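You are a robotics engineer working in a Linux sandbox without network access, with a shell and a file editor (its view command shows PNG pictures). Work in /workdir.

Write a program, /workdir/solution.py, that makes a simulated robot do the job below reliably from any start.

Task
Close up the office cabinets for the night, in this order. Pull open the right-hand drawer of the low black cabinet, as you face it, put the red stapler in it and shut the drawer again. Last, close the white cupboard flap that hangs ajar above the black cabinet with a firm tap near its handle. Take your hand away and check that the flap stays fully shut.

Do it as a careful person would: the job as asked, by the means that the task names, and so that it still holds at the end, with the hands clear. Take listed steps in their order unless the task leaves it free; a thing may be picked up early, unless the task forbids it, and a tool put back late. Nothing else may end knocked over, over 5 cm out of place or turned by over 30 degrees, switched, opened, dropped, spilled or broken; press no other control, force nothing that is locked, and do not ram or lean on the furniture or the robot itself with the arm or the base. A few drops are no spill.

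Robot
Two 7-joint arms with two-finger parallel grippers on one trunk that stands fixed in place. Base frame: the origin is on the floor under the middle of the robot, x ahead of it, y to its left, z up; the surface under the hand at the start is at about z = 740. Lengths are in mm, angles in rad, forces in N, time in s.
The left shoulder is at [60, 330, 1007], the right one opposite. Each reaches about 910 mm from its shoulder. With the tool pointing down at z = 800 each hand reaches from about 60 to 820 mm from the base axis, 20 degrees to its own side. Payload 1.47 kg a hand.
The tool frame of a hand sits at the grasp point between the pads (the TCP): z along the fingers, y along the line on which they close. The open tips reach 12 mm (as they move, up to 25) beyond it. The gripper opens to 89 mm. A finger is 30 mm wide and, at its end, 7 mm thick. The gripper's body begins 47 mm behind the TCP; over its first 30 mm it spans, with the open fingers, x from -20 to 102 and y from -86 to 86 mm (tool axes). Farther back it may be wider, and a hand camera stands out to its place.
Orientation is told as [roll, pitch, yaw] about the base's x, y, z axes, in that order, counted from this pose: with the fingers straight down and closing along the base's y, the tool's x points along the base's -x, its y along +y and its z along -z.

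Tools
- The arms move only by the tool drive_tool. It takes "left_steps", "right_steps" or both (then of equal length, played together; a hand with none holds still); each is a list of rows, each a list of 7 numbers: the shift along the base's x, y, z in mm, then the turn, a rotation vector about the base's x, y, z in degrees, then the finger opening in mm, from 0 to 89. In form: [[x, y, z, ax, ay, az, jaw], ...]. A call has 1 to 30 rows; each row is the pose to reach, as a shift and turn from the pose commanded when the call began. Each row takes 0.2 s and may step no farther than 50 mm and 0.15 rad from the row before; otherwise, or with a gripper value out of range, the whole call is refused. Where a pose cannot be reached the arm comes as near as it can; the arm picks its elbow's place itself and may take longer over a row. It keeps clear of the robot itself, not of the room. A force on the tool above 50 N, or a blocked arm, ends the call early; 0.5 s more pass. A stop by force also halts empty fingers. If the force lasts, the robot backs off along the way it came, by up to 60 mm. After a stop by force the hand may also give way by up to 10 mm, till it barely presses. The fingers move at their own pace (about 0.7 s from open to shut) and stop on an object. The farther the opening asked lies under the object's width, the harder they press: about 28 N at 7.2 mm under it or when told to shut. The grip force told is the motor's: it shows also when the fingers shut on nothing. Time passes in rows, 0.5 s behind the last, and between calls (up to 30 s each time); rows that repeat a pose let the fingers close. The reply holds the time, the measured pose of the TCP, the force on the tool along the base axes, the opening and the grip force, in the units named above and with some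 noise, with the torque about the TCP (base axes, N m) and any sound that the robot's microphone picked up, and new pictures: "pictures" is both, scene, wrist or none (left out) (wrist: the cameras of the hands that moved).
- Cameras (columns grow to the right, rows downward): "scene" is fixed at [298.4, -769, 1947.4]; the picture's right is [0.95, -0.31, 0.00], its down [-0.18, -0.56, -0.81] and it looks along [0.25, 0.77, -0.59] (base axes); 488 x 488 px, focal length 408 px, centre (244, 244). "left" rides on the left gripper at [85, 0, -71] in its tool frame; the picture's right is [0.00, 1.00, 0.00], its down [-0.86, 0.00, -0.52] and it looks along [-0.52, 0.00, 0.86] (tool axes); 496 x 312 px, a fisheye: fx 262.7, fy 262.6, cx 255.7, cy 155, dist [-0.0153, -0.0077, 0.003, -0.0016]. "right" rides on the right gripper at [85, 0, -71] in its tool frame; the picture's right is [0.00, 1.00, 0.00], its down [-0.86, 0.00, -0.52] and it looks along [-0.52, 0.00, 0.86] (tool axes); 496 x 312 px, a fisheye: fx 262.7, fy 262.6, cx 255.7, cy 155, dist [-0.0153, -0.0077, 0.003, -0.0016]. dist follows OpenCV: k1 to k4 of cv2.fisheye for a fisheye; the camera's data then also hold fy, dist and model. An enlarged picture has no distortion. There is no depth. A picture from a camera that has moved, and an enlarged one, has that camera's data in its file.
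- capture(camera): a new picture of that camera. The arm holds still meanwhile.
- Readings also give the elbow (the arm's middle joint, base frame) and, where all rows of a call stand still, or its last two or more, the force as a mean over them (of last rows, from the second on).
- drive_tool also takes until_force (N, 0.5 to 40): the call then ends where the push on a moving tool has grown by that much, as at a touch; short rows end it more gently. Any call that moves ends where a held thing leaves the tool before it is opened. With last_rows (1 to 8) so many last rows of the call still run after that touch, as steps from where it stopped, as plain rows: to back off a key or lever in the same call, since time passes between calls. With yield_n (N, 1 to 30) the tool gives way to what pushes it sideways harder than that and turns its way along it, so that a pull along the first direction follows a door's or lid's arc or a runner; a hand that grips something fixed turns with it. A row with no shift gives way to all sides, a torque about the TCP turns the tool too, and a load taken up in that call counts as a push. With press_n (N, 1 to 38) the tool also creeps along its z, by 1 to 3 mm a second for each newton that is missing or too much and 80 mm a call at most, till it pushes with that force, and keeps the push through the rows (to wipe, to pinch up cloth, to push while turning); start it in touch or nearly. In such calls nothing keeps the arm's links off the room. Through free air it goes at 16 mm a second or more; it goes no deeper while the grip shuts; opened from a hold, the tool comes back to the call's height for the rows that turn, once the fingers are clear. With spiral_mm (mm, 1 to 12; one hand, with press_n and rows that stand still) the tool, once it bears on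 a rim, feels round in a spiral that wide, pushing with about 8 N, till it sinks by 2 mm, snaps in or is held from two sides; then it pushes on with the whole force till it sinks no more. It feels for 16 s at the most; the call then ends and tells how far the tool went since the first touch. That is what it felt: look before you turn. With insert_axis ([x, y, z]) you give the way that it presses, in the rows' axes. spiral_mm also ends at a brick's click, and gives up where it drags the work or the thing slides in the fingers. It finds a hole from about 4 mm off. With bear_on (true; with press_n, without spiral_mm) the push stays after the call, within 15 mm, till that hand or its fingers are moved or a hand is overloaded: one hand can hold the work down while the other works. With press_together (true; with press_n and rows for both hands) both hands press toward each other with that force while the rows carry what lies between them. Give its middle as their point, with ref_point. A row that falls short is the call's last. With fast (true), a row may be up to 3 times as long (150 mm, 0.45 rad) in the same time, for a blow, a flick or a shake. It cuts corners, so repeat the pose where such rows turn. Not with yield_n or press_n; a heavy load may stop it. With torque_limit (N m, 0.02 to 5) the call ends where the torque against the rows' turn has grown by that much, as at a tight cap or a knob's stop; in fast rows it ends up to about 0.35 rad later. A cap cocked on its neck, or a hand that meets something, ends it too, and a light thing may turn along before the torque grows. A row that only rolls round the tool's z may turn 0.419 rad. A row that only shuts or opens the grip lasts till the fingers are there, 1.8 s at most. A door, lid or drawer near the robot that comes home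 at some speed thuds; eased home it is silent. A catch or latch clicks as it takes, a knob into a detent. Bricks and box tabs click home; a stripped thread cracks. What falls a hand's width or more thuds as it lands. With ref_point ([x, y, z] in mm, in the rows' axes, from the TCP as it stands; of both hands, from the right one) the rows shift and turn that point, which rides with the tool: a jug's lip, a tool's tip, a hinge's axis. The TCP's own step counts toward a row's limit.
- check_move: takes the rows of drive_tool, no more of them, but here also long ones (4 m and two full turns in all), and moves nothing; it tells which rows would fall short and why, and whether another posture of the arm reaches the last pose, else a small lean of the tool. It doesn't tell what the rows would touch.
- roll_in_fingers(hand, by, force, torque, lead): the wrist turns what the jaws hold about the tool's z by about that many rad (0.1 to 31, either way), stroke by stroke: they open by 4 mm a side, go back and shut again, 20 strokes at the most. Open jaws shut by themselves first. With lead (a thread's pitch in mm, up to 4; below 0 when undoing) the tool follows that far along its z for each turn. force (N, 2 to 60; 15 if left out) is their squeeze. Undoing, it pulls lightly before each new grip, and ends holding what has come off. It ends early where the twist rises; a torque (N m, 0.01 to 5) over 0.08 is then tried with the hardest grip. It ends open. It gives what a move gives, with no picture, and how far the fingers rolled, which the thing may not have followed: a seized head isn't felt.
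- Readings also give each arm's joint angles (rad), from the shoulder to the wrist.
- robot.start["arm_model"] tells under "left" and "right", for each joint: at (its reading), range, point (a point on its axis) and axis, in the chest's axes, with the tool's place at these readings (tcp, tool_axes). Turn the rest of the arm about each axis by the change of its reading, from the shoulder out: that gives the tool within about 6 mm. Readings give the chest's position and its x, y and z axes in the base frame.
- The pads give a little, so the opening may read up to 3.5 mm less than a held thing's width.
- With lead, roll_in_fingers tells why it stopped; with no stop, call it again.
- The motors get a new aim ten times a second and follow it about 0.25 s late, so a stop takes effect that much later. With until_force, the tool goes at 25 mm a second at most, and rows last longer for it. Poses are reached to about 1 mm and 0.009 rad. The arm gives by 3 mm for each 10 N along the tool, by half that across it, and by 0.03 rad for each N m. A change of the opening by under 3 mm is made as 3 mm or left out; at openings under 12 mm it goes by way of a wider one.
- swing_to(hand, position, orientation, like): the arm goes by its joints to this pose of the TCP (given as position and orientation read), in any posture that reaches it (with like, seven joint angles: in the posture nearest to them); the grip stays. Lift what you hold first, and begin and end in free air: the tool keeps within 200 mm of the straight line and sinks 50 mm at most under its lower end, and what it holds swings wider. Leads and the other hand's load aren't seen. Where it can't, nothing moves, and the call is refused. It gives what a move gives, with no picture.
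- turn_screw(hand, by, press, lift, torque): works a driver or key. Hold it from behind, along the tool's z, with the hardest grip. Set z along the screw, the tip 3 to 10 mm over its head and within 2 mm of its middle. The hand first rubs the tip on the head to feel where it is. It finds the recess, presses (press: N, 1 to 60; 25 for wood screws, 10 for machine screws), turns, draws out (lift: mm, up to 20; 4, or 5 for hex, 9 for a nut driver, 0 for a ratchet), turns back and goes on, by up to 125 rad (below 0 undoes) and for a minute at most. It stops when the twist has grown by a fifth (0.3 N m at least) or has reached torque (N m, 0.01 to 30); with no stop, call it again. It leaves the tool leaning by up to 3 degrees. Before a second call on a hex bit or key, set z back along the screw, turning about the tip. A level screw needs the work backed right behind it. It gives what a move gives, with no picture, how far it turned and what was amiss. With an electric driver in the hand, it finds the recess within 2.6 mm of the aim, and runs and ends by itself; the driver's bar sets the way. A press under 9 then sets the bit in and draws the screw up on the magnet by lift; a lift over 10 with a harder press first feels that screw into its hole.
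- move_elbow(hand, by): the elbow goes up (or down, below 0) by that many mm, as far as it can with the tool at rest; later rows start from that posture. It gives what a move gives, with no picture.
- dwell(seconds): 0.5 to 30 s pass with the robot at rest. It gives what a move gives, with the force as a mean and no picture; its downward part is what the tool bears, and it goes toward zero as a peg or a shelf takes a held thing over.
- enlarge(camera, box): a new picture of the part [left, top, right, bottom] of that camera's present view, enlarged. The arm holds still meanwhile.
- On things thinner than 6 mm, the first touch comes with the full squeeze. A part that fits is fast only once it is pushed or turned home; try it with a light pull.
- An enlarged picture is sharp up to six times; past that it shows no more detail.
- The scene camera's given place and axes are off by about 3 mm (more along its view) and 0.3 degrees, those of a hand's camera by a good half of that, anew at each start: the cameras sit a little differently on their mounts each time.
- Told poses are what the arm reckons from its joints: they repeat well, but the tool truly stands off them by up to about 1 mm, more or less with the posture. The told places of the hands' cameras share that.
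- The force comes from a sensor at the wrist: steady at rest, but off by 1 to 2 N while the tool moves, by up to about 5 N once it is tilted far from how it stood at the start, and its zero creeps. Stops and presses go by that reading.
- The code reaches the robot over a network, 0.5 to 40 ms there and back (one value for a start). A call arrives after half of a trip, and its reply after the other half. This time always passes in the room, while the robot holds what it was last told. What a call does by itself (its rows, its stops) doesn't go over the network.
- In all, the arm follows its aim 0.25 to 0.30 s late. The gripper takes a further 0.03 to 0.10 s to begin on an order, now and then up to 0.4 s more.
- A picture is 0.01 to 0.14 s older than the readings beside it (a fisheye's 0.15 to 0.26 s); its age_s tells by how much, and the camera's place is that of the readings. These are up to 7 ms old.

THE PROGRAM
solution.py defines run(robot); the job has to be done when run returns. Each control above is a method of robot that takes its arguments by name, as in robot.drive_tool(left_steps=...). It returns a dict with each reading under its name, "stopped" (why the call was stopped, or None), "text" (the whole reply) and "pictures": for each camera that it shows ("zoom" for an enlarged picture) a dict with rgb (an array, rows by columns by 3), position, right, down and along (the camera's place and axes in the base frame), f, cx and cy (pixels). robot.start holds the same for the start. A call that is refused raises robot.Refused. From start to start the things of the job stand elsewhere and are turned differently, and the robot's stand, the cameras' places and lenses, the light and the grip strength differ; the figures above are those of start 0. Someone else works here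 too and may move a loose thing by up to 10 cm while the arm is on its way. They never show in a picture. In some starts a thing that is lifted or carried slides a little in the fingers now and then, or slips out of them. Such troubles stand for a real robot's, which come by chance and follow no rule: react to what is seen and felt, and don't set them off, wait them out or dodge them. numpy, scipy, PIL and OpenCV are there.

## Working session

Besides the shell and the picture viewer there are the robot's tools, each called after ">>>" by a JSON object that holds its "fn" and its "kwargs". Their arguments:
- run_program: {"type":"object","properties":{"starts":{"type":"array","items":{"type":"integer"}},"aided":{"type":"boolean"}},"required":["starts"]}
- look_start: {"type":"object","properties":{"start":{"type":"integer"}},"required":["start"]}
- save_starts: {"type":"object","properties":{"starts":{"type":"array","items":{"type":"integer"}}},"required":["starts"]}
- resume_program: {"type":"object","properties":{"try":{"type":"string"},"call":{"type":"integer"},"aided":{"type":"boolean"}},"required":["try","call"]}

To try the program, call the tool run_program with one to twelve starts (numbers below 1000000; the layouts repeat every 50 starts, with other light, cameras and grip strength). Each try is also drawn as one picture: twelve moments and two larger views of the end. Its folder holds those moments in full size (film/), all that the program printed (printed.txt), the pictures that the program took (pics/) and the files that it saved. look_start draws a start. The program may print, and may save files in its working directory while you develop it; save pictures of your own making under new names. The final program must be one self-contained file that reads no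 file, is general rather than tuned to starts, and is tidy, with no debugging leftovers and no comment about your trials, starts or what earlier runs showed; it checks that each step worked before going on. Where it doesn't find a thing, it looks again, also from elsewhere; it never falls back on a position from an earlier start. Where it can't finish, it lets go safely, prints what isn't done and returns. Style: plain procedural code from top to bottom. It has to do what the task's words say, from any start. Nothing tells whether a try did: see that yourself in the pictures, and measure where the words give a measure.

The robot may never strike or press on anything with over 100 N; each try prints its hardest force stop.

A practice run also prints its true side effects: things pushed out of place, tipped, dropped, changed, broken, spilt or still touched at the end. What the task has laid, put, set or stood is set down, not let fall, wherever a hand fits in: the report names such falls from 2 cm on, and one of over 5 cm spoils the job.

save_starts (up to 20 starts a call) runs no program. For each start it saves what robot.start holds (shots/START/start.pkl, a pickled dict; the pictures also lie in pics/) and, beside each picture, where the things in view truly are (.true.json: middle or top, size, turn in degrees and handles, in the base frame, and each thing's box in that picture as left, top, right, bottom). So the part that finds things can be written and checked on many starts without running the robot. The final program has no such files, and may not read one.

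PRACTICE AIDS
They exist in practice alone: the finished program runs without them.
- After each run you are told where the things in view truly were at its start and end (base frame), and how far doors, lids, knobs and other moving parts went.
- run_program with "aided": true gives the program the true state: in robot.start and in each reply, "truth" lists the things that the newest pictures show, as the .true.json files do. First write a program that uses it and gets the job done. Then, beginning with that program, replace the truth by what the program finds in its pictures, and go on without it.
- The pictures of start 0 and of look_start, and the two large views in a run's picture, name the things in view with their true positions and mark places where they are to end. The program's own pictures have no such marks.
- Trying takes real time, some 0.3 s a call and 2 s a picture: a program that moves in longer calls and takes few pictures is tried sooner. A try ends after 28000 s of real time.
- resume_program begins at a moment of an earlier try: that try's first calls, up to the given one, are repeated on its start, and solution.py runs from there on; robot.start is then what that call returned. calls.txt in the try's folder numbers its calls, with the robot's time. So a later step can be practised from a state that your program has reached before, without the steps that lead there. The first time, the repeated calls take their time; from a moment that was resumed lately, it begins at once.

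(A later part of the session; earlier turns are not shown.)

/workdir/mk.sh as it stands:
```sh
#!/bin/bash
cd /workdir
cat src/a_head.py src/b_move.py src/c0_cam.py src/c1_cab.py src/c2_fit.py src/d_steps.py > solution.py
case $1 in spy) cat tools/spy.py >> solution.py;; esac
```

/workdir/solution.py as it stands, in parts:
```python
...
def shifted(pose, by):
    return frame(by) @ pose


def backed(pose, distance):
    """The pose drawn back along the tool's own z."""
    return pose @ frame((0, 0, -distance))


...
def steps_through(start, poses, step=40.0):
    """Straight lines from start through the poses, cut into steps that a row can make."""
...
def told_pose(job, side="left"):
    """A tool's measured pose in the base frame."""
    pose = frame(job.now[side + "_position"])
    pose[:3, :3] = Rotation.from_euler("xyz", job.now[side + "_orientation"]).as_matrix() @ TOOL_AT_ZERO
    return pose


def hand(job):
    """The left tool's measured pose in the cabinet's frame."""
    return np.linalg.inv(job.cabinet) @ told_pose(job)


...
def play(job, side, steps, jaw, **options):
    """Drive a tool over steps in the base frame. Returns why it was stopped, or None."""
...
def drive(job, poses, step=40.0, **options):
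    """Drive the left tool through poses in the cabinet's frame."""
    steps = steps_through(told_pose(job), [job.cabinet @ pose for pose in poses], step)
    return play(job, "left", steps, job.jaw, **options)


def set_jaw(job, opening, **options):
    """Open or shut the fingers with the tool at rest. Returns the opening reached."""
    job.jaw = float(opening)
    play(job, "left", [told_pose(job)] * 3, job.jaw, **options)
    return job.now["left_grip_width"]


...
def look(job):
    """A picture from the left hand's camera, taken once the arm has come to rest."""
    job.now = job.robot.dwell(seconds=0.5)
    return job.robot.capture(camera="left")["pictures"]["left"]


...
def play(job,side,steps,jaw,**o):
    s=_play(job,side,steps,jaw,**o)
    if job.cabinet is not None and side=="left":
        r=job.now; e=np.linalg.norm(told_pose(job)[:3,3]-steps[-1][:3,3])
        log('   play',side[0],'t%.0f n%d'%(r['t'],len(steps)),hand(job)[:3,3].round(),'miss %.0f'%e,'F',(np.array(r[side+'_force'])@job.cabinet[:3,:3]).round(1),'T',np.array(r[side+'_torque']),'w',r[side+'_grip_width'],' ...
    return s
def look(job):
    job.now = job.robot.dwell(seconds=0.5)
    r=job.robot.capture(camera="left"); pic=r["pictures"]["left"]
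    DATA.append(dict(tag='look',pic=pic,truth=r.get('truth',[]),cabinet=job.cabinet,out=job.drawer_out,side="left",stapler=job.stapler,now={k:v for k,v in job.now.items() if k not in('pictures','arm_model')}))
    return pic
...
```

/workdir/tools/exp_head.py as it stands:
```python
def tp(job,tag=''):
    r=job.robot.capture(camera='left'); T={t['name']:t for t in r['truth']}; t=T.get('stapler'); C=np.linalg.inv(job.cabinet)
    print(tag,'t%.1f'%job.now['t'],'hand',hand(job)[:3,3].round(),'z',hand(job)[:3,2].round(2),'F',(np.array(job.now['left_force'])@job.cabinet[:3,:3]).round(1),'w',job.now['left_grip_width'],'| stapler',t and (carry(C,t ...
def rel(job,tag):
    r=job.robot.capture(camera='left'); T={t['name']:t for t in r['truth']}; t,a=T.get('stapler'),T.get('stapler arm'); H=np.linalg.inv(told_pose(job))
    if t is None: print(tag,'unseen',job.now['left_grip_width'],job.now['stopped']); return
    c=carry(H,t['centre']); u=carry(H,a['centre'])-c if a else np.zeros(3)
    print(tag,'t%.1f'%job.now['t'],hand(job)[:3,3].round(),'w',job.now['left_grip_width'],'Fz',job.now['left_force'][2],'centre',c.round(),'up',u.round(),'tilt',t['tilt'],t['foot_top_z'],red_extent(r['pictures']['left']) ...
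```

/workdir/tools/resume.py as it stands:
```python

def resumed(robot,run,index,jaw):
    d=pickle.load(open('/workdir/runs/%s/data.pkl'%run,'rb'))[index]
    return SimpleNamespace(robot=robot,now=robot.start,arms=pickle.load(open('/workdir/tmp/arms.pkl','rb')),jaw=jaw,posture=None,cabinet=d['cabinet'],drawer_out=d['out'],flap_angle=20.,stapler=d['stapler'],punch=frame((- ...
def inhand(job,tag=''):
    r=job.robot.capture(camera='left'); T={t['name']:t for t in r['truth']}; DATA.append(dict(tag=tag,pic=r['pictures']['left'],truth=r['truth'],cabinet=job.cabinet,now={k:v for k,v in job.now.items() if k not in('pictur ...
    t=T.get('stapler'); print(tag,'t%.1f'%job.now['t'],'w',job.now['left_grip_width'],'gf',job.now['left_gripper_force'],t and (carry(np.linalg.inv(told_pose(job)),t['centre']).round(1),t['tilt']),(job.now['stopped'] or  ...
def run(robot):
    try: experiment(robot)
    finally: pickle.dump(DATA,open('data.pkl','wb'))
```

>>> {"fn": "resume_program", "kwargs": {"try": "035_start19", "call": 72, "aided": true}}

```text
start 19: the program ran to its end; ended at 117 s after 11 calls; force stops 0; side effects: stapler was dropped, not set down; picture: runs/039_start19/film.png
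truly, at the start (base frame, mm): right base drawer middle [864.0, 174.0, 841.0], slid to 0.0 (shut 0.0, open 374.0); stapler middle [844.0, 88.0, 971.0], turned -108.0 degrees; right cupboard flap middle [687.0, 285.0, 1580.0], turned to 20.0 degrees (shut 0.0, open 85.0); price list middle [544.0, 375.0, 959.0], turned 39.0 degrees; colour meter middle [442.0, -397.0, 855.0], turned -105.0 degrees; service log middle [283.0, 636.0, 961.0], turned 45.0 degrees; hole punch lever middle [710.0, 252.0, 1013.0], turned to -0.0 degrees (shut 0.0, open 16.0)
truly, at the end (base frame, mm): right base drawer middle [654.0, -36.0, 841.0], slid to 296.8 (shut 0.0, open 374.0); stapler middle [661.0, -146.0, 831.0], turned 96.0 degrees; inside of the right base drawer top [699.0, 9.0, 812.0], turned -45.0 degrees; right cupboard flap middle [687.0, 285.0, 1580.0], turned to 20.0 degrees (shut 0.0, open 85.0); stapler arm middle [686.0, -142.0, 830.0], turned to -0.0 degrees (shut 0.0, open 9.0); pencil middle [856.0, 10.0, 816.0], turned 38.0 degrees; hole punch middle [714.0, 262.0, 974.0], turned -25.0 degrees; hole punch lever middle [710.0, 252.0, 1013.0], turned to -0.0 degrees (shut 0.0, open 16.0); colour meter middle [442.0, -397.0, 855.0], turned -105.0 degrees; sealed deionised water bottle middle [962.0, 0.0, 1110.0], turned -75.0 degrees; right base door middle [747.0, 57.0, 444.0], turned to 0.0 degrees (shut 0.0, open 100.0); mains cable spool middle [417.0, -785.0, 925.0], turned -135.0 degrees; sealed deionised water bottle middle [1011.0, -66.0, 1110.0], turned -65.0 degrees; price list middle [544.0, 375.0, 959.0], turned 39.0 degrees
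truly, parts that move: right base drawer slides from 0 (shut) to 374 (open) mm: 0 at the start, 0 to 296.8 on the way, 296.8 at the end; right cupboard flap turns from 0 (shut) to 85 (open) degrees: 20 at the start, 20 to 20 on the way, 20 at the end; hole punch lever turns from 0 (shut) to 16 (open) degrees: -0 at the start, -0 to -0 on the way, -0 at the end; stapler arm turns from 0 (shut) to 9 (open) degrees: -0 at the start, -0 to 0.9 on the way, -0 at the end; right base door turns from 0 (shut) to 100 (open) degrees: 0 at the start, 0 to 0 on the way, 0 at the end
start t107.3 [  21.   75. 1000.] w 37.6 Fz -1.4 centre [-8.  0. 15.] up [ 10.   1. -23.] tilt 0 [967.0, 999.0] [203  57 311 311] 
2 t108.4 [   4.   66. 1034.] w 37.6 Fz -1.5 centre [-9.  0. 14.] up [ 11.   0. -23.] tilt 0 [1001.0, 1033.0] [203  57 311 311] 
5 t109.8 [   2.   -7. 1036.] w 0.0 Fz 0.7 centre [-90. 176. 182.] up [ 20. -12.  10.] tilt 90 [812.0, 852.0] [316 114 375 207] stopped in row 3 (left hand): the held thing left 
10 t112.2 [  -0. -103. 1013.] w 0.0 Fz 1.0 centre [-42.  89. 184.] up [ 19. -12.  11.] tilt 91 [811.0, 850.0] [269  79 372 149] 
16 t113.8 [   0. -103.  905.] w 0.0 Fz 1.4 centre [ 8. 89. 88.] up [ 19. -12.  11.] tilt 91 [811.0, 850.0] [278  51 428 156] 
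touch t117.4 [  -0. -103.  841.] w 0.0 Fz 1.6 centre [38. 89. 31.] up [ 19. -12.  11.] tilt 91 [811.0, 850.0] [289  25 483 163] stopped in row 8 (left hand): the force on the too
```

```bash
cd /workdir && ./mk.sh spy && cat tools/resume.py tools/exp_head.py >> solution.py && cat >> solution.py <<'E'
def experiment(robot):
    job=resumed(robot,'035_start19',17,0.)
    h=hand(job); up=backed(h,40)
    steps=steps_through(told_pose(job),[job.cabinet@p for p in (up,shifted(up,(-70,0,0)),shifted(up,(-70,0,30)))],25.)
    for a,b in ((0,2),(2,3),(3,4),(4,5),(5,7)):
        s=play(job,'left',steps[a:b],0.); rel(job,b)
        if s: break
E
```

```text
(no output)
```

>>> {"fn": "resume_program", "kwargs": {"try": "035_start19", "call": 72, "aided": true}}

```text
start 19: the program ran to its end; ended at 110 s after 6 calls; force stops 0; side effects: stapler was let fall 3 cm into its place; picture: runs/040_start19/film.png
truly, at the start (base frame, mm): right base drawer middle [864.0, 174.0, 841.0], slid to 0.0 (shut 0.0, open 374.0); stapler middle [844.0, 88.0, 971.0], turned -108.0 degrees; right cupboard flap middle [687.0, 285.0, 1580.0], turned to 20.0 degrees (shut 0.0, open 85.0); price list middle [544.0, 375.0, 959.0], turned 39.0 degrees; colour meter middle [442.0, -397.0, 855.0], turned -105.0 degrees; service log middle [283.0, 636.0, 961.0], turned 45.0 degrees; hole punch lever middle [710.0, 252.0, 1013.0], turned to -0.0 degrees (shut 0.0, open 16.0)
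truly, at the end (base frame, mm): right base drawer middle [654.0, -36.0, 841.0], slid to 296.7 (shut 0.0, open 374.0); stapler middle [754.0, 87.0, 971.0], turned 162.0 degrees; inside of the right base drawer top [700.0, 9.0, 812.0], turned -45.0 degrees; right cupboard flap middle [687.0, 285.0, 1580.0], turned to 20.0 degrees (shut 0.0, open 85.0); stapler arm middle [753.0, 88.0, 996.0], turned to -0.0 degrees (shut 0.0, open 9.0); hole punch lever middle [710.0, 252.0, 1013.0], turned to -0.0 degrees (shut 0.0, open 16.0); hole punch middle [714.0, 262.0, 974.0], turned -25.0 degrees; sealed deionised water bottle middle [962.0, 0.0, 1110.0], turned -75.0 degrees; pencil middle [856.0, 11.0, 816.0], turned 38.0 degrees; sealed deionised water bottle middle [1011.0, -66.0, 1110.0], turned -65.0 degrees; receipts box middle [936.0, 366.0, 1006.0], turned -45.0 degrees; price list middle [544.0, 375.0, 959.0], turned 39.0 degrees; archive binder middle [817.0, 484.0, 1049.0], turned -45.0 degrees; sealed deionised water bottle middle [1078.0, -116.0, 1110.0], turned -55.0 degrees; mains cable spool middle [417.0, -785.0, 925.0], turned -135.0 degrees
truly, parts that move: right base drawer slides from 0 (shut) to 374 (open) mm: 0 at the start, 0 to 296.7 on the way, 296.7 at the end; right cupboard flap turns from 0 (shut) to 85 (open) degrees: 20 at the start, 20 to 20 on the way, 20 at the end; hole punch lever turns from 0 (shut) to 16 (open) degrees: -0 at the start, -0 to -0 on the way, -0 at the end; stapler arm turns from 0 (shut) to 9 (open) degrees: -0 at the start, -0 to 0.4 on the way, -0 at the end
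2 t108.5 [   5.   66. 1035.] w 37.6 Fz -1.2 centre [-8.  1. 15.] up [ 10.  -0. -23.] tilt 0 [1002.0, 1034.0] [203  57 311 311] 
3 t109.3 [ -19.   66. 1034.] w 35.6 Fz 0.4 centre [-25.   1.  58.] up [ 10.  -0. -23.] tilt 1 [955.0, 987.0] [226  85 293 306] 
4 t110.4 [ -43.   67. 1037.] w 0.0 Fz 0.8 centre [-9. 10. 69.] up [ 10.  -1. -23.] tilt 0 [955.0, 987.0] [236  39 306 251] stopped in row 1 (left hand): the held thing left
```

```bash
cd /workdir && sed -n 63,68p runs/035_start19/calls.txt | tr '\n' ';'; ./mk.sh spy && cat tools/resume.py tools/exp_head.py >> solution.py && cat >> solution.py <<'E'
def experiment(robot):
    job=resumed(robot,'035_start19',15,80.)
    drive(job,[shifted(hand(job),(0,0,7))]); set_jaw(job,0); look(job); rel(job,'grip')
    drive(job,[shifted(hand(job),(0,0,12))]); look(job); rel(job,'lift')
    h=hand(job); up=backed(h,40)
    steps=steps_through(told_pose(job),[job.cabinet@p for p in (up,shifted(up,(-70,0,0)),up,shifted(up,(-70,0,0)),up)],25.)
    for a,b in ((0,2),(2,3),(3,4),(4,5),(5,8),(8,11),(11,14)):
        s=play(job,'left',steps[a:b],0.); rel(job,b)
        if s: break
E
```

```text
63 99.0 s capture;64 101.6 s drive_tool;65 102.6 s dwell;66 102.7 s capture;67 104.3 s drive_tool;68 105.3 s dwell;
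```

>>> {"fn": "resume_program", "kwargs": {"try": "035_start19", "call": 66, "aided": true}}

```text
start 19: the program ran to its end; ended at 111 s after 13 calls; force stops 0; side effects: none; picture: runs/041_start19/film.png
truly, at the start (base frame, mm): right base drawer middle [864.0, 174.0, 841.0], slid to 0.0 (shut 0.0, open 374.0); stapler middle [844.0, 88.0, 971.0], turned -108.0 degrees; right cupboard flap middle [687.0, 285.0, 1580.0], turned to 20.0 degrees (shut 0.0, open 85.0); price list middle [544.0, 375.0, 959.0], turned 39.0 degrees; colour meter middle [442.0, -397.0, 855.0], turned -105.0 degrees; service log middle [283.0, 636.0, 961.0], turned 45.0 degrees; hole punch lever middle [710.0, 252.0, 1013.0], turned to -0.0 degrees (shut 0.0, open 16.0)
truly, at the end (base frame, mm): right base drawer middle [654.0, -36.0, 841.0], slid to 296.7 (shut 0.0, open 374.0); stapler middle [772.0, 81.0, 971.0], turned 160.0 degrees; inside of the right base drawer top [700.0, 9.0, 812.0], turned -45.0 degrees; right cupboard flap middle [687.0, 285.0, 1580.0], turned to 20.0 degrees (shut 0.0, open 85.0); stapler arm middle [770.0, 81.0, 996.0], turned to -0.0 degrees (shut 0.0, open 9.0); hole punch lever middle [710.0, 252.0, 1013.0], turned to -0.0 degrees (shut 0.0, open 16.0); hole punch middle [714.0, 262.0, 974.0], turned -25.0 degrees; sealed deionised water bottle middle [962.0, 0.0, 1110.0], turned -75.0 degrees; pencil middle [856.0, 11.0, 816.0], turned 38.0 degrees; sealed deionised water bottle middle [1011.0, -66.0, 1110.0], turned -65.0 degrees; receipts box middle [936.0, 366.0, 1006.0], turned -45.0 degrees; price list middle [544.0, 375.0, 959.0], turned 39.0 degrees; sealed deionised water bottle middle [1078.0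, -116.0, 1110.0], turned -55.0 degrees; archive binder middle [817.0, 484.0, 1049.0], turned -45.0 degrees; mains cable spool middle [417.0, -785.0, 925.0], turned -135.0 degrees
truly, parts that move: right base drawer slides from 0 (shut) to 374 (open) mm: 0 at the start, 0 to 296.7 on the way, 296.7 at the end; right cupboard flap turns from 0 (shut) to 85 (open) degrees: 20 at the start, 20 to 20 on the way, 20 at the end; hole punch lever turns from 0 (shut) to 16 (open) degrees: -0 at the start, -0 to -0 on the way, -0 at the end; stapler arm turns from 0 (shut) to 9 (open) degrees: -0 at the start, -0 to 0.2 on the way, -0 at the end; middle base drawer slides from 0 (shut) to 374 (open) mm: 0 at the start, 0 to 0 on the way, 0 at the end; right base door turns from 0 (shut) to 100 (open) degrees: 0 at the start, 0 to 0 on the way, 0 at the end
grip t106.8 [ 21.  75. 994.] w 35.2 Fz 1.1 centre [-11.   0.  19.] up [ 10.   1. -23.] tilt 0 [955.0, 987.0] [206  63 307 311] 
lift t108.8 [  21.   75. 1005.] w 35.2 Fz -1.6 centre [-11.   0.  19.] up [ 10.  -0. -23.] tilt 1 [967.0, 999.0] [206  63 307 311] 
2 t109.8 [   4.   67. 1041.] w 35.2 Fz -1.0 centre [-12.  -0.  19.] up [ 11.   0. -23.] tilt 1 [1002.0, 1034.0] [206  63 307 311] 
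3 t111.0 [ -19.   67. 1041.] w 0.0 Fz 0.9 centre [-15.  -0.  72.] up [ 10.   1. -23.] tilt 0 [955.0, 987.0] [223  51 289 283] stopped in row 1 (left hand): the held thing left
```

```bash
cd /workdir && ./mk.sh spy && cat tools/resume.py tools/exp_head.py >> solution.py && cat >> solution.py <<'E'
def experiment(robot):
    job=resumed(robot,'035_start19',17,0.)
    for p,y in ((12,1),(12,1),(20,1),(20,1)):
        play(job,'left',[told_pose(job)]*15,0.,press_n=p,yield_n=y,insert_axis=[0,0,-1]); tp(job,'press%d'%p); print('   T',(np.array(job.now['left_torque'])@job.cabinet[:3,:3]).round(2))
E
```

```text
(no output)
```

>>> {"fn": "resume_program", "kwargs": {"try": "035_start19", "call": 74, "aided": true}}

```text
start 19: the program ran to its end; ended at 126 s after 8 calls; force stops 0; side effects: stapler is still touched; stapler arm is still touched; picture: runs/042_start19/film.png
truly, at the start (base frame, mm): right base drawer middle [864.0, 174.0, 841.0], slid to 0.0 (shut 0.0, open 374.0); stapler middle [844.0, 88.0, 971.0], turned -108.0 degrees; right cupboard flap middle [687.0, 285.0, 1580.0], turned to 20.0 degrees (shut 0.0, open 85.0); price list middle [544.0, 375.0, 959.0], turned 39.0 degrees; colour meter middle [442.0, -397.0, 855.0], turned -105.0 degrees; service log middle [283.0, 636.0, 961.0], turned 45.0 degrees; hole punch lever middle [710.0, 252.0, 1013.0], turned to -0.0 degrees (shut 0.0, open 16.0)
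truly, at the end (base frame, mm): right base drawer middle [654.0, -37.0, 841.0], slid to 297.4 (shut 0.0, open 374.0); stapler middle [683.0, -52.0, 834.0], turned 163.0 degrees; inside of the right base drawer top [699.0, 9.0, 812.0], turned -45.0 degrees; right cupboard flap middle [687.0, 285.0, 1580.0], turned to 20.0 degrees (shut 0.0, open 85.0); stapler arm middle [678.0, -61.0, 857.0], turned to 0.3 degrees (shut 0.0, open 9.0); pencil middle [856.0, 10.0, 816.0], turned 38.0 degrees; hole punch middle [714.0, 262.0, 974.0], turned -25.0 degrees; hole punch lever middle [710.0, 252.0, 1013.0], turned to -0.0 degrees (shut 0.0, open 16.0); sealed deionised water bottle middle [962.0, 0.0, 1110.0], turned -75.0 degrees; colour meter middle [442.0, -397.0, 855.0], turned -105.0 degrees; sealed deionised water bottle middle [1011.0, -66.0, 1110.0], turned -65.0 degrees; mains cable spool middle [417.0, -785.0, 925.0], turned -135.0 degrees; right base door middle [747.0, 57.0, 444.0], turned to 0.0 degrees (shut 0.0, open 100.0)
truly, parts that move: right base drawer slides from 0 (shut) to 374 (open) mm: 0 at the start, 0 to 297.4 on the way, 297.4 at the end; right cupboard flap turns from 0 (shut) to 85 (open) degrees: 20 at the start, 20 to 20 on the way, 20 at the end; hole punch lever turns from 0 (shut) to 16 (open) degrees: -0 at the start, -0 to -0 on the way, -0 at the end; stapler arm turns from 0 (shut) to 9 (open) degrees: -0 at the start, -0 to 0.3 on the way, 0.3 at the end; right base door turns from 0 (shut) to 100 (open) degrees: 0 at the start, 0 to 0 on the way, 0 at the end
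press12 t115.3 hand [  15. -101.  900.] z [ 0.46  0.21 -0.86] F [ 1.3  0.4 11.6] w 35.6 | stapler (array([ 24., -83., 872.]), 44, [808.0, 936.0]) [194  90 307 289]  
   T [-0.04  0.1   0.  ]
press12 t118.9 hand [  20. -100.  898.] z [ 0.42  0.2  -0.88] F [ 2.1  0.2 11.2] w 35.6 | stapler (array([ 27., -83., 869.]), 41, [808.0, 931.0]) [195  88 306 292]  
   T [-0.07  0.07  0.01]
press20 t122.5 hand [ 35. -93. 865.] z [ 0.39  0.18 -0.9 ] F [1.6 0.8 4. ] w 35.6 | stapler (array([ 32., -81., 839.]), 25, [810.0, 868.0]) [203  63 303 311]  
   T [-0.05  0.15 -0.01]
press20 t126.1 hand [ 36. -92. 858.] z [ 0.4   0.18 -0.9 ] F [-0.3 -0.  19.7] w 35.6 | stapler (array([ 31., -81., 834.]), 24, [812.0, 856.0]) [208  62 301 311]  
   T [ 0.06  0.   -0.01]
```

```bash
cd /workdir && ls && cat mk.sh && wc -l src/* && cat src/d_steps.py
```

```text
mk.sh
pics
runs
shots
solution.py
src
start0
tmp
tools
#!/bin/bash
cd /workdir
cat src/a_head.py src/b_move.py src/c0_cam.py src/c1_cab.py src/c2_fit.py src/d_steps.py > solution.py
case $1 in spy) cat tools/spy.py >> solution.py;; esac
  272 src/a_head.py
  145 src/b_move.py
  119 src/c0_cam.py
   51 src/c1_cab.py
  171 src/c2_fit.py
   22 src/c_aided.py
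  317 src/d_steps.py
 1097 total


# ---------------------------------------------------------------- the drawer

DRAWER_PARTS = ("drawer front", "drawer handle", "drawer left", "drawer right", "drawer floor")
DRAWER_OPEN = 300.0
HANDLE_JAW = 38.0


def off_the_handle(grip):
    """The way back from the drawer's handle and up over the drawer."""
    back = shifted(backed(grip, 45), (0, 0, 5))
    return [back, shifted(back, (-40, 0, 60)), shifted(back, (-60, 0, 160))]


def plan_slide(job, target):
    """A way to the drawer's handle, and a grip on it that can take the drawer to target."""
    after = supposing(job, drawer_out=target)
    for pitch, heading, x in product((20, 30, 10, 45), (70, 60, 80, 50, 90, 105), (-50, -70, 0, 50)):
        grip = backed(hand_pose((x, -job.drawer_out, HANDLE_Z), heading, pitch, 90), 9)
        end = shifted(grip, (0, job.drawer_out - target, 0))
        way, joints = plan_way(job, backed(grip, 50), HANDLE_JAW, off_the_handle(grip)[:0:-1])
        joints = rehearse(job, joints, [grip, end], HANDLE_JAW, DRAWER_PARTS)
        if rehearse(after, joints, off_the_handle(end), HANDLE_JAW, ("drawer handle",)) is not None:
            return way, grip
    raise Trouble("the drawer's handle is out of reach")


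def slide_drawer(job, target, overrun, force):
    """Take the handle, slide the drawer till it is out by target, let go and look where it is."""
    way, grip = plan_slide(job, target)
    follow(job, way, HANDLE_JAW)
    drive(job, [grip], until_force=8)
    if 5 < set_jaw(job, 0, yield_n=4) < 16:
        end = shifted(hand(job), (0, job.drawer_out - target + overrun, 0))
        drive(job, [end], 15.0, until_force=force)
        job.drawer_out = max(0.0, job.drawer_out + grip[1, 3] - hand(job)[1, 3])
    set_jaw(job, HANDLE_JAW)
    withdraw(job, [off_the_handle(hand(job)), off_the_handle(hand(job))[:1]], ("drawer handle",))
    measure_drawer(job)


def open_drawer(job):
    for _ in range(3):
        slide_drawer(job, DRAWER_OPEN, overrun=0, force=25)
        if job.drawer_out > DRAWER_OPEN - 25:
            return
    raise Trouble("the drawer did not open")


def shut_drawer(job):
    for _ in range(3):
        slide_drawer(job, 0.0, overrun=15, force=16)
        if job.drawer_out < 3:
            return
    raise Trouble("the drawer did not shut")


# ---------------------------------------------------------------- the stapler

STAPLER_JAW = 80.0
CARRY_HEIGHT = 12.0
# Kinds of grip, in the stapler's frame: the best point for the TCP, the line along the pads and
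# the offsets on it, how much higher the hand may stay, how far it may lean, and by how much the
# pads may stand askew, so that they turn the stapler as they close.
FIRM_GRIP = SimpleNamespace(point=(0, 0, 30), axis=(1, 0, 0), offsets=(-15, 0, 15),
                            rise=10, lean=6, swivels=[0])
LIGHT_GRIP = SimpleNamespace(point=(0, 0, 47), axis=(0.993, 0, -0.12), offsets=range(-60, 61, 15),
                             rise=8, lean=52, swivels=[0, 13, -13, 25, -25])
SIDE_GRIP = SimpleNamespace(point=(45, 0, 26), axis=(1, 0, 0), offsets=range(-105, 16, 15),
                            rise=22, lean=18, swivels=[0, 13, -13, 25, -25])
PITCHES = (85, 72, 62, 54, 48, 43, 38, 33, 28, 23)
PALM_EDGE = np.array([(-20, y, -47, 0) for y in range(-40, 41, 20)])


def within_reach(job, pose):
    """Whether the wrist can be near enough to the shoulder for this pose."""
    wrist = job.cabinet @ backed(pose, 247)
    offset = wrist[:3, 3] - job.arms["left"].points[0]
    along = offset @ wrist[:3, 2]
    return np.hypot(along, np.sqrt(offset @ offset - along ** 2) - 76) < 641


def hand_clear(job, boxes, pose, balls):
    return gap(boxes, carry(job.cabinet @ pose, balls[:, :3]), balls[:, 3]) > LEAST_GAP


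def outward_heading(job, point):
    x, y, _ = point - carry(np.linalg.inv(job.cabinet), job.arms["left"].points[0])
    return np.degrees(np.arctan2(y, x))


def stapler_grips(job, kind, swivel=0):
    """Grips of a kind that the hand fits into, the best first, each with the stapler's pose in it."""
    outward, grips = outward_heading(job, job.stapler[:3, 3]), []
    for offset, turn, pitch in product(kind.offsets, range(-80, 91, 10), PITCHES):
        point = carry(job.stapler, kind.point + np.multiply(offset, kind.axis))
        held = turned_about(job.stapler, point, swivel)
        grip = hand_pose(point, outward + turn, pitch)
        across = np.cross(grip[:3, 2], held[:3, :3] @ kind.axis)
        across *= np.copysign(1 / np.linalg.norm(across), across @ grip[:3, 1])
        twist = np.degrees(np.arccos(min(1.0, across @ grip[:3, 1])))
        lean = np.degrees(np.arcsin(abs(across[2])))
        grip[:3, :2] = np.column_stack([np.cross(across, grip[:3, 2]), across])
        grip = backed(grip, min(10.0, lean / 3))
        if lean < kind.lean and within_reach(job, shifted(grip, (0, 0, 2 * CARRY_HEIGHT))):
            cost = (lean + lean ** 2 / 100 + abs(offset) + 10 * max(0, abs(kind.point[0] + offset) - 45)
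                    + max(0, 72 - pitch) / 2 + twist / 6 + abs(turn) / 10)
            grips.append((cost, grip, held))
    boxes, balls = obstacles(job, ("stapler",)), np.vstack([hand_balls(STAPLER_JAW), hand_balls(STAPLER_WIDTH)])
    for _, lowest, held in sorted(grips, key=lambda entry: entry[0]):
        body = packed([(job.cabinet @ held, STAPLER_BOX)])
        for grip in (shifted(lowest, (0, 0, rise)) for rise in range(0, kind.rise + 1, 2)):
            if hand_clear(job, body, grip, PALM_EDGE) and hand_clear(job, boxes, grip, balls):
                yield grip, held
                break


def drawer_places(job, held):
    """Poses for the stapler in the open part of the drawer, the plainest first."""
    middle = (85 - job.drawer_out) / 2
    spots = product((0, -40, 40, -80), (0, -20, 20, -40), range(-90, 91, 15))
    return [frame((x, middle + y, DRAWER_FLOOR_Z), turn) @ shifted(held, (*-held[:2, 3], -COUNTER_Z))
            for x, y, turn in sorted(spots, key=lambda spot: np.abs(spot) @ (1, 2, 1))]


def handy_places(job):
    """Poses on the counter, near its edge and in line with the arm, in which the stapler can be gripped firmly."""
    spots = np.array([(-15, 78, COUNTER_Z), (20, 75, COUNTER_Z), (-50, 70, COUNTER_Z)])
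    places = (frame(spot, outward_heading(job, spot) + askew) for askew in (0, 15, -15, 30, -30) for spot in spots)
    return [place @ frame(heading=end) for place in places
            if any(stapler_grips(supposing(job, stapler=place), FIRM_GRIP)) for end in (0, 180)]


def off_the_stapler(grip, distance=80.0):
    """The way back from a grip on the stapler, to where the fingers are clear of it."""
    return [backed(grip, distance / 2), shifted(backed(grip, distance), (0, 0, distance / 3.5))]


def plan_carry(job, joints, grip, held, places):
    """The poses that take the stapler, once it is lifted, to just above one of the places; or None."""
    in_hand = np.linalg.inv(grip) @ held
    middles = list(product(np.linspace(-58, 58, 6), [0], (24, 42)))
    load = np.c_[carry(in_hand, middles), np.full(len(middles), 24)]
    boxes = obstacles(job, ("stapler", "drawer floor", "counter"))
    lifted = shifted(grip, (0, 0, CARRY_HEIGHT))
    joints = rehearse(job, joints, [lifted], STAPLER_WIDTH, ("stapler",))
    for place in places if joints is not None else ():
        down = place @ np.linalg.inv(in_hand)
        if not (within_reach(job, down) and hand_clear(job, boxes, down, load + (0, 0, 0, 20))
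                and hand_clear(job, boxes, down, hand_balls(STAPLER_JAW) + (0, 0, 0, 6))):
            continue
        height = lifted[2, 3] - down[2, 3]
        way = [shifted(down, (0, 0, height)), shifted(down, (0, 0, min(height, 40)))]
        there = rehearse(job, joints, way, STAPLER_WIDTH, ("stapler",), load)
        back = [*off_the_stapler(down), at_travel_height(off_the_stapler(down)[-1]), OVERVIEW]
        if rehearse(job, there, [down, *back], STAPLER_JAW, ("stapler",)) is not None:
            return way
    return None


def choices(job, may_shift):
    """Grips, each with places to carry the stapler to, in the order in which they are wanted.

    Over the drawer it should be held firmly: deep between the pads, on its arm and its base. Where
    the hand can only lean over and pinch its arm, it is first shifted to a handier place on the
    counter. On its side, it is taken near the hinge.
    """
    if job.stapler[2, 2] < 0.5:
        kinds = [(SIDE_GRIP, False)]
    else:
        kinds = [(FIRM_GRIP, False), *[(LIGHT_GRIP, True)] * may_shift, (LIGHT_GRIP, False)]
    for kind, shift in kinds:
        places = handy_places(job) if shift else None
        for swivel in kind.swivels:
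            for grip, held in islice(stapler_grips(job, kind, swivel), 40):
                yield grip, held, places if shift else drawer_places(job, held)


def plan_stapler(job, may_shift):
    """A way to the stapler, a grip, the stapler's pose in the hand, and a way to carry it."""
    for grip, held, places in choices(job, may_shift):
        near, ready = off_the_stapler(grip)
        way, joints = plan_way(job, ready, STAPLER_JAW)
        joints = rehearse(job, joints, [near, grip], STAPLER_JAW, ("stapler",))
        onward = plan_carry(job, joints, grip, held, places)
        if onward:
            return way, grip, np.linalg.inv(grip) @ held, onward
    raise Trouble("the stapler is out of reach")


def close_in(job, grip):
    """Bring the open fingers around the stapler, looking before each step. False if it has moved."""
    on_stapler = np.linalg.inv(job.stapler) @ grip
    for distance in (45, 0):
        if not stapler_stayed(job, look(job)):
            return False
        if drive(job, [backed(job.stapler @ on_stapler, distance)], until_force=4):
            return False
    return stapler_stayed(job, look(job))


def lift_stapler(job, in_hand):
    """Grip the stapler and lift it a little. True if it is held as planned and has not slid."""
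    width = set_jaw(job, 0)
    job.stapler, gripped = hand(job) @ in_hand, look(job)
    if not (30 < width < 68 and stapler_stayed(job, gripped, tolerance=30.0)):
        return False
    if drive(job, [shifted(hand(job), (0, 0, CARRY_HEIGHT))]):
        return False
    slide = np.abs(red_extent(look(job)) - red_extent(gripped)).max()
    return slide < 8 and abs(job.now["left_grip_width"] - width) < 2


def holding(job):
    return job.jaw == 0 and job.now["left_grip_width"] > 15


def let_go(job):
    """Lower the stapler, if it is held, till it rests; then open the fingers and draw back."""
    if holding(job):
        drive(job, [shifted(hand(job), (0, 0, DRAWER_FLOOR_Z + 15 - hand(job)[2, 3]))], 10.0, until_force=4)
    set_jaw(job, STAPLER_JAW)
    withdraw(job, [off_the_stapler(hand(job), distance) for distance in (80, 60, 40)], ("stapler",))


def move_stapler(job, may_shift):
    """One go at taking the stapler and setting it down. Ends with a look at where it is."""
    way, grip, in_hand, onward = plan_stapler(job, may_shift)
    follow(job, way, STAPLER_JAW)
    if close_in(job, grip):
        if lift_stapler(job, in_hand):
            drive(job, onward, 25.0)
        elif holding(job) and on_counter(onward[-1] @ in_hand):
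            # A hold that may not bear the stapler will still do to slide it along the counter.
            drive(job, [shifted(onward[-1], (0, 0, hand(job)[2, 3] - onward[-1][2, 3]))], until_force=8)
        job.stapler = hand(job) @ in_hand
        let_go(job)
    else:
        withdraw(job, [way[-1:]], ("stapler",))
        if stapler_seen(job, look(job)):
            return
    find_stapler(job)


def put_stapler_away(job):
    find_stapler(job)
    for attempt in range(12):
        move_stapler(job, may_shift=attempt < 7)
        if in_drawer(job, job.stapler):
            job.stapler = None
            return
    raise Trouble("the stapler could not be set down in the drawer")


# ---------------------------------------------------------------- the flap

TAP_DOWN = 305.0
TAP_RUN_UP = 25.0
FLAP_PARTS = ("flap", "flap handle", "cupboards")


def plan_tap(job, follow_through):
    """A way to the flap, and a stroke above its handle: where it meets the flap and where it ends."""
    for heading, pitch, x in product((80, 70, 60), (0, -8), (-15, -45)):
        first, last = (carry(flap_frame(angle), (x, 0, -TAP_DOWN)) for angle in (job.flap_angle, 0))
        direction = flap_frame(job.flap_angle / 2)[:3, 1]
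        pose = hand_pose((0, 0, 0), heading, pitch)
        corners = carry(pose, list(product((-15, 15), (-7, 7), [25])))
        pose = shifted(pose, (0, -corners[:, 1].max(), 0))
        ready = shifted(pose, first - TAP_RUN_UP * direction)
        end = shifted(pose, last + follow_through * direction)
        way, joints = plan_way(job, ready, job.jaw, [backed(ready, 50)])
        if rehearse(job, joints, [end], 0, FLAP_PARTS) is not None:
            return way, [shifted(pose, first + 8 * direction), end]
    raise Trouble("the flap is out of reach")


def tap_flap_shut(job):
    go_to_overview(job)
    measure_flap(job)
    for follow_through in (20.0, 20.0, 23.0, 26.0):
        way, poses = plan_tap(job, follow_through)
        follow(job, way, 0)
        ready = told_pose(job)
        stroke = steps_through(ready, [job.cabinet @ pose for pose in poses], 55.0)
        if play(job, "left", [*stroke, stroke[-1], *stroke[-2::-1], ready], 0.0, fast=True):
            follow(job, way[-1:])
        job.now = job.robot.dwell(seconds=2)
        measure_flap(job)
        if job.flap_angle == 0:
            return
    raise Trouble("the flap does not stay shut")


# ---------------------------------------------------------------- the job

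STEPS = [("find the cabinet", find_cabinet), ("open the drawer", open_drawer),
         ("put the stapler in the drawer", put_stapler_away), ("shut the drawer", shut_drawer),
         ("tap the flap shut", tap_flap_shut)]


def run(robot):
    arms = {side: upright_arm(robot.start, side) for side in ("left", "right")}
    job = SimpleNamespace(robot=robot, now=robot.start, arms=arms, jaw=89.0, posture=None, cabinet=None,
                          drawer_out=0.0, flap_angle=FLAP_AJAR, stapler=None, punch=None)
    for done, (_, step) in enumerate(STEPS):
        try:
            step(job)
        except (Trouble, robot.Refused) as trouble:
            print(f"Stopped: {trouble}. Not done: {', '.join(name for name, _ in STEPS[done:])}.")
            if job.cabinet is not None:
                with suppress(Trouble, robot.Refused):
                    let_go(job)
                    go_to_overview(job)
            return
    print("Done: the stapler is in the shut drawer, and the flap stays shut.")
```

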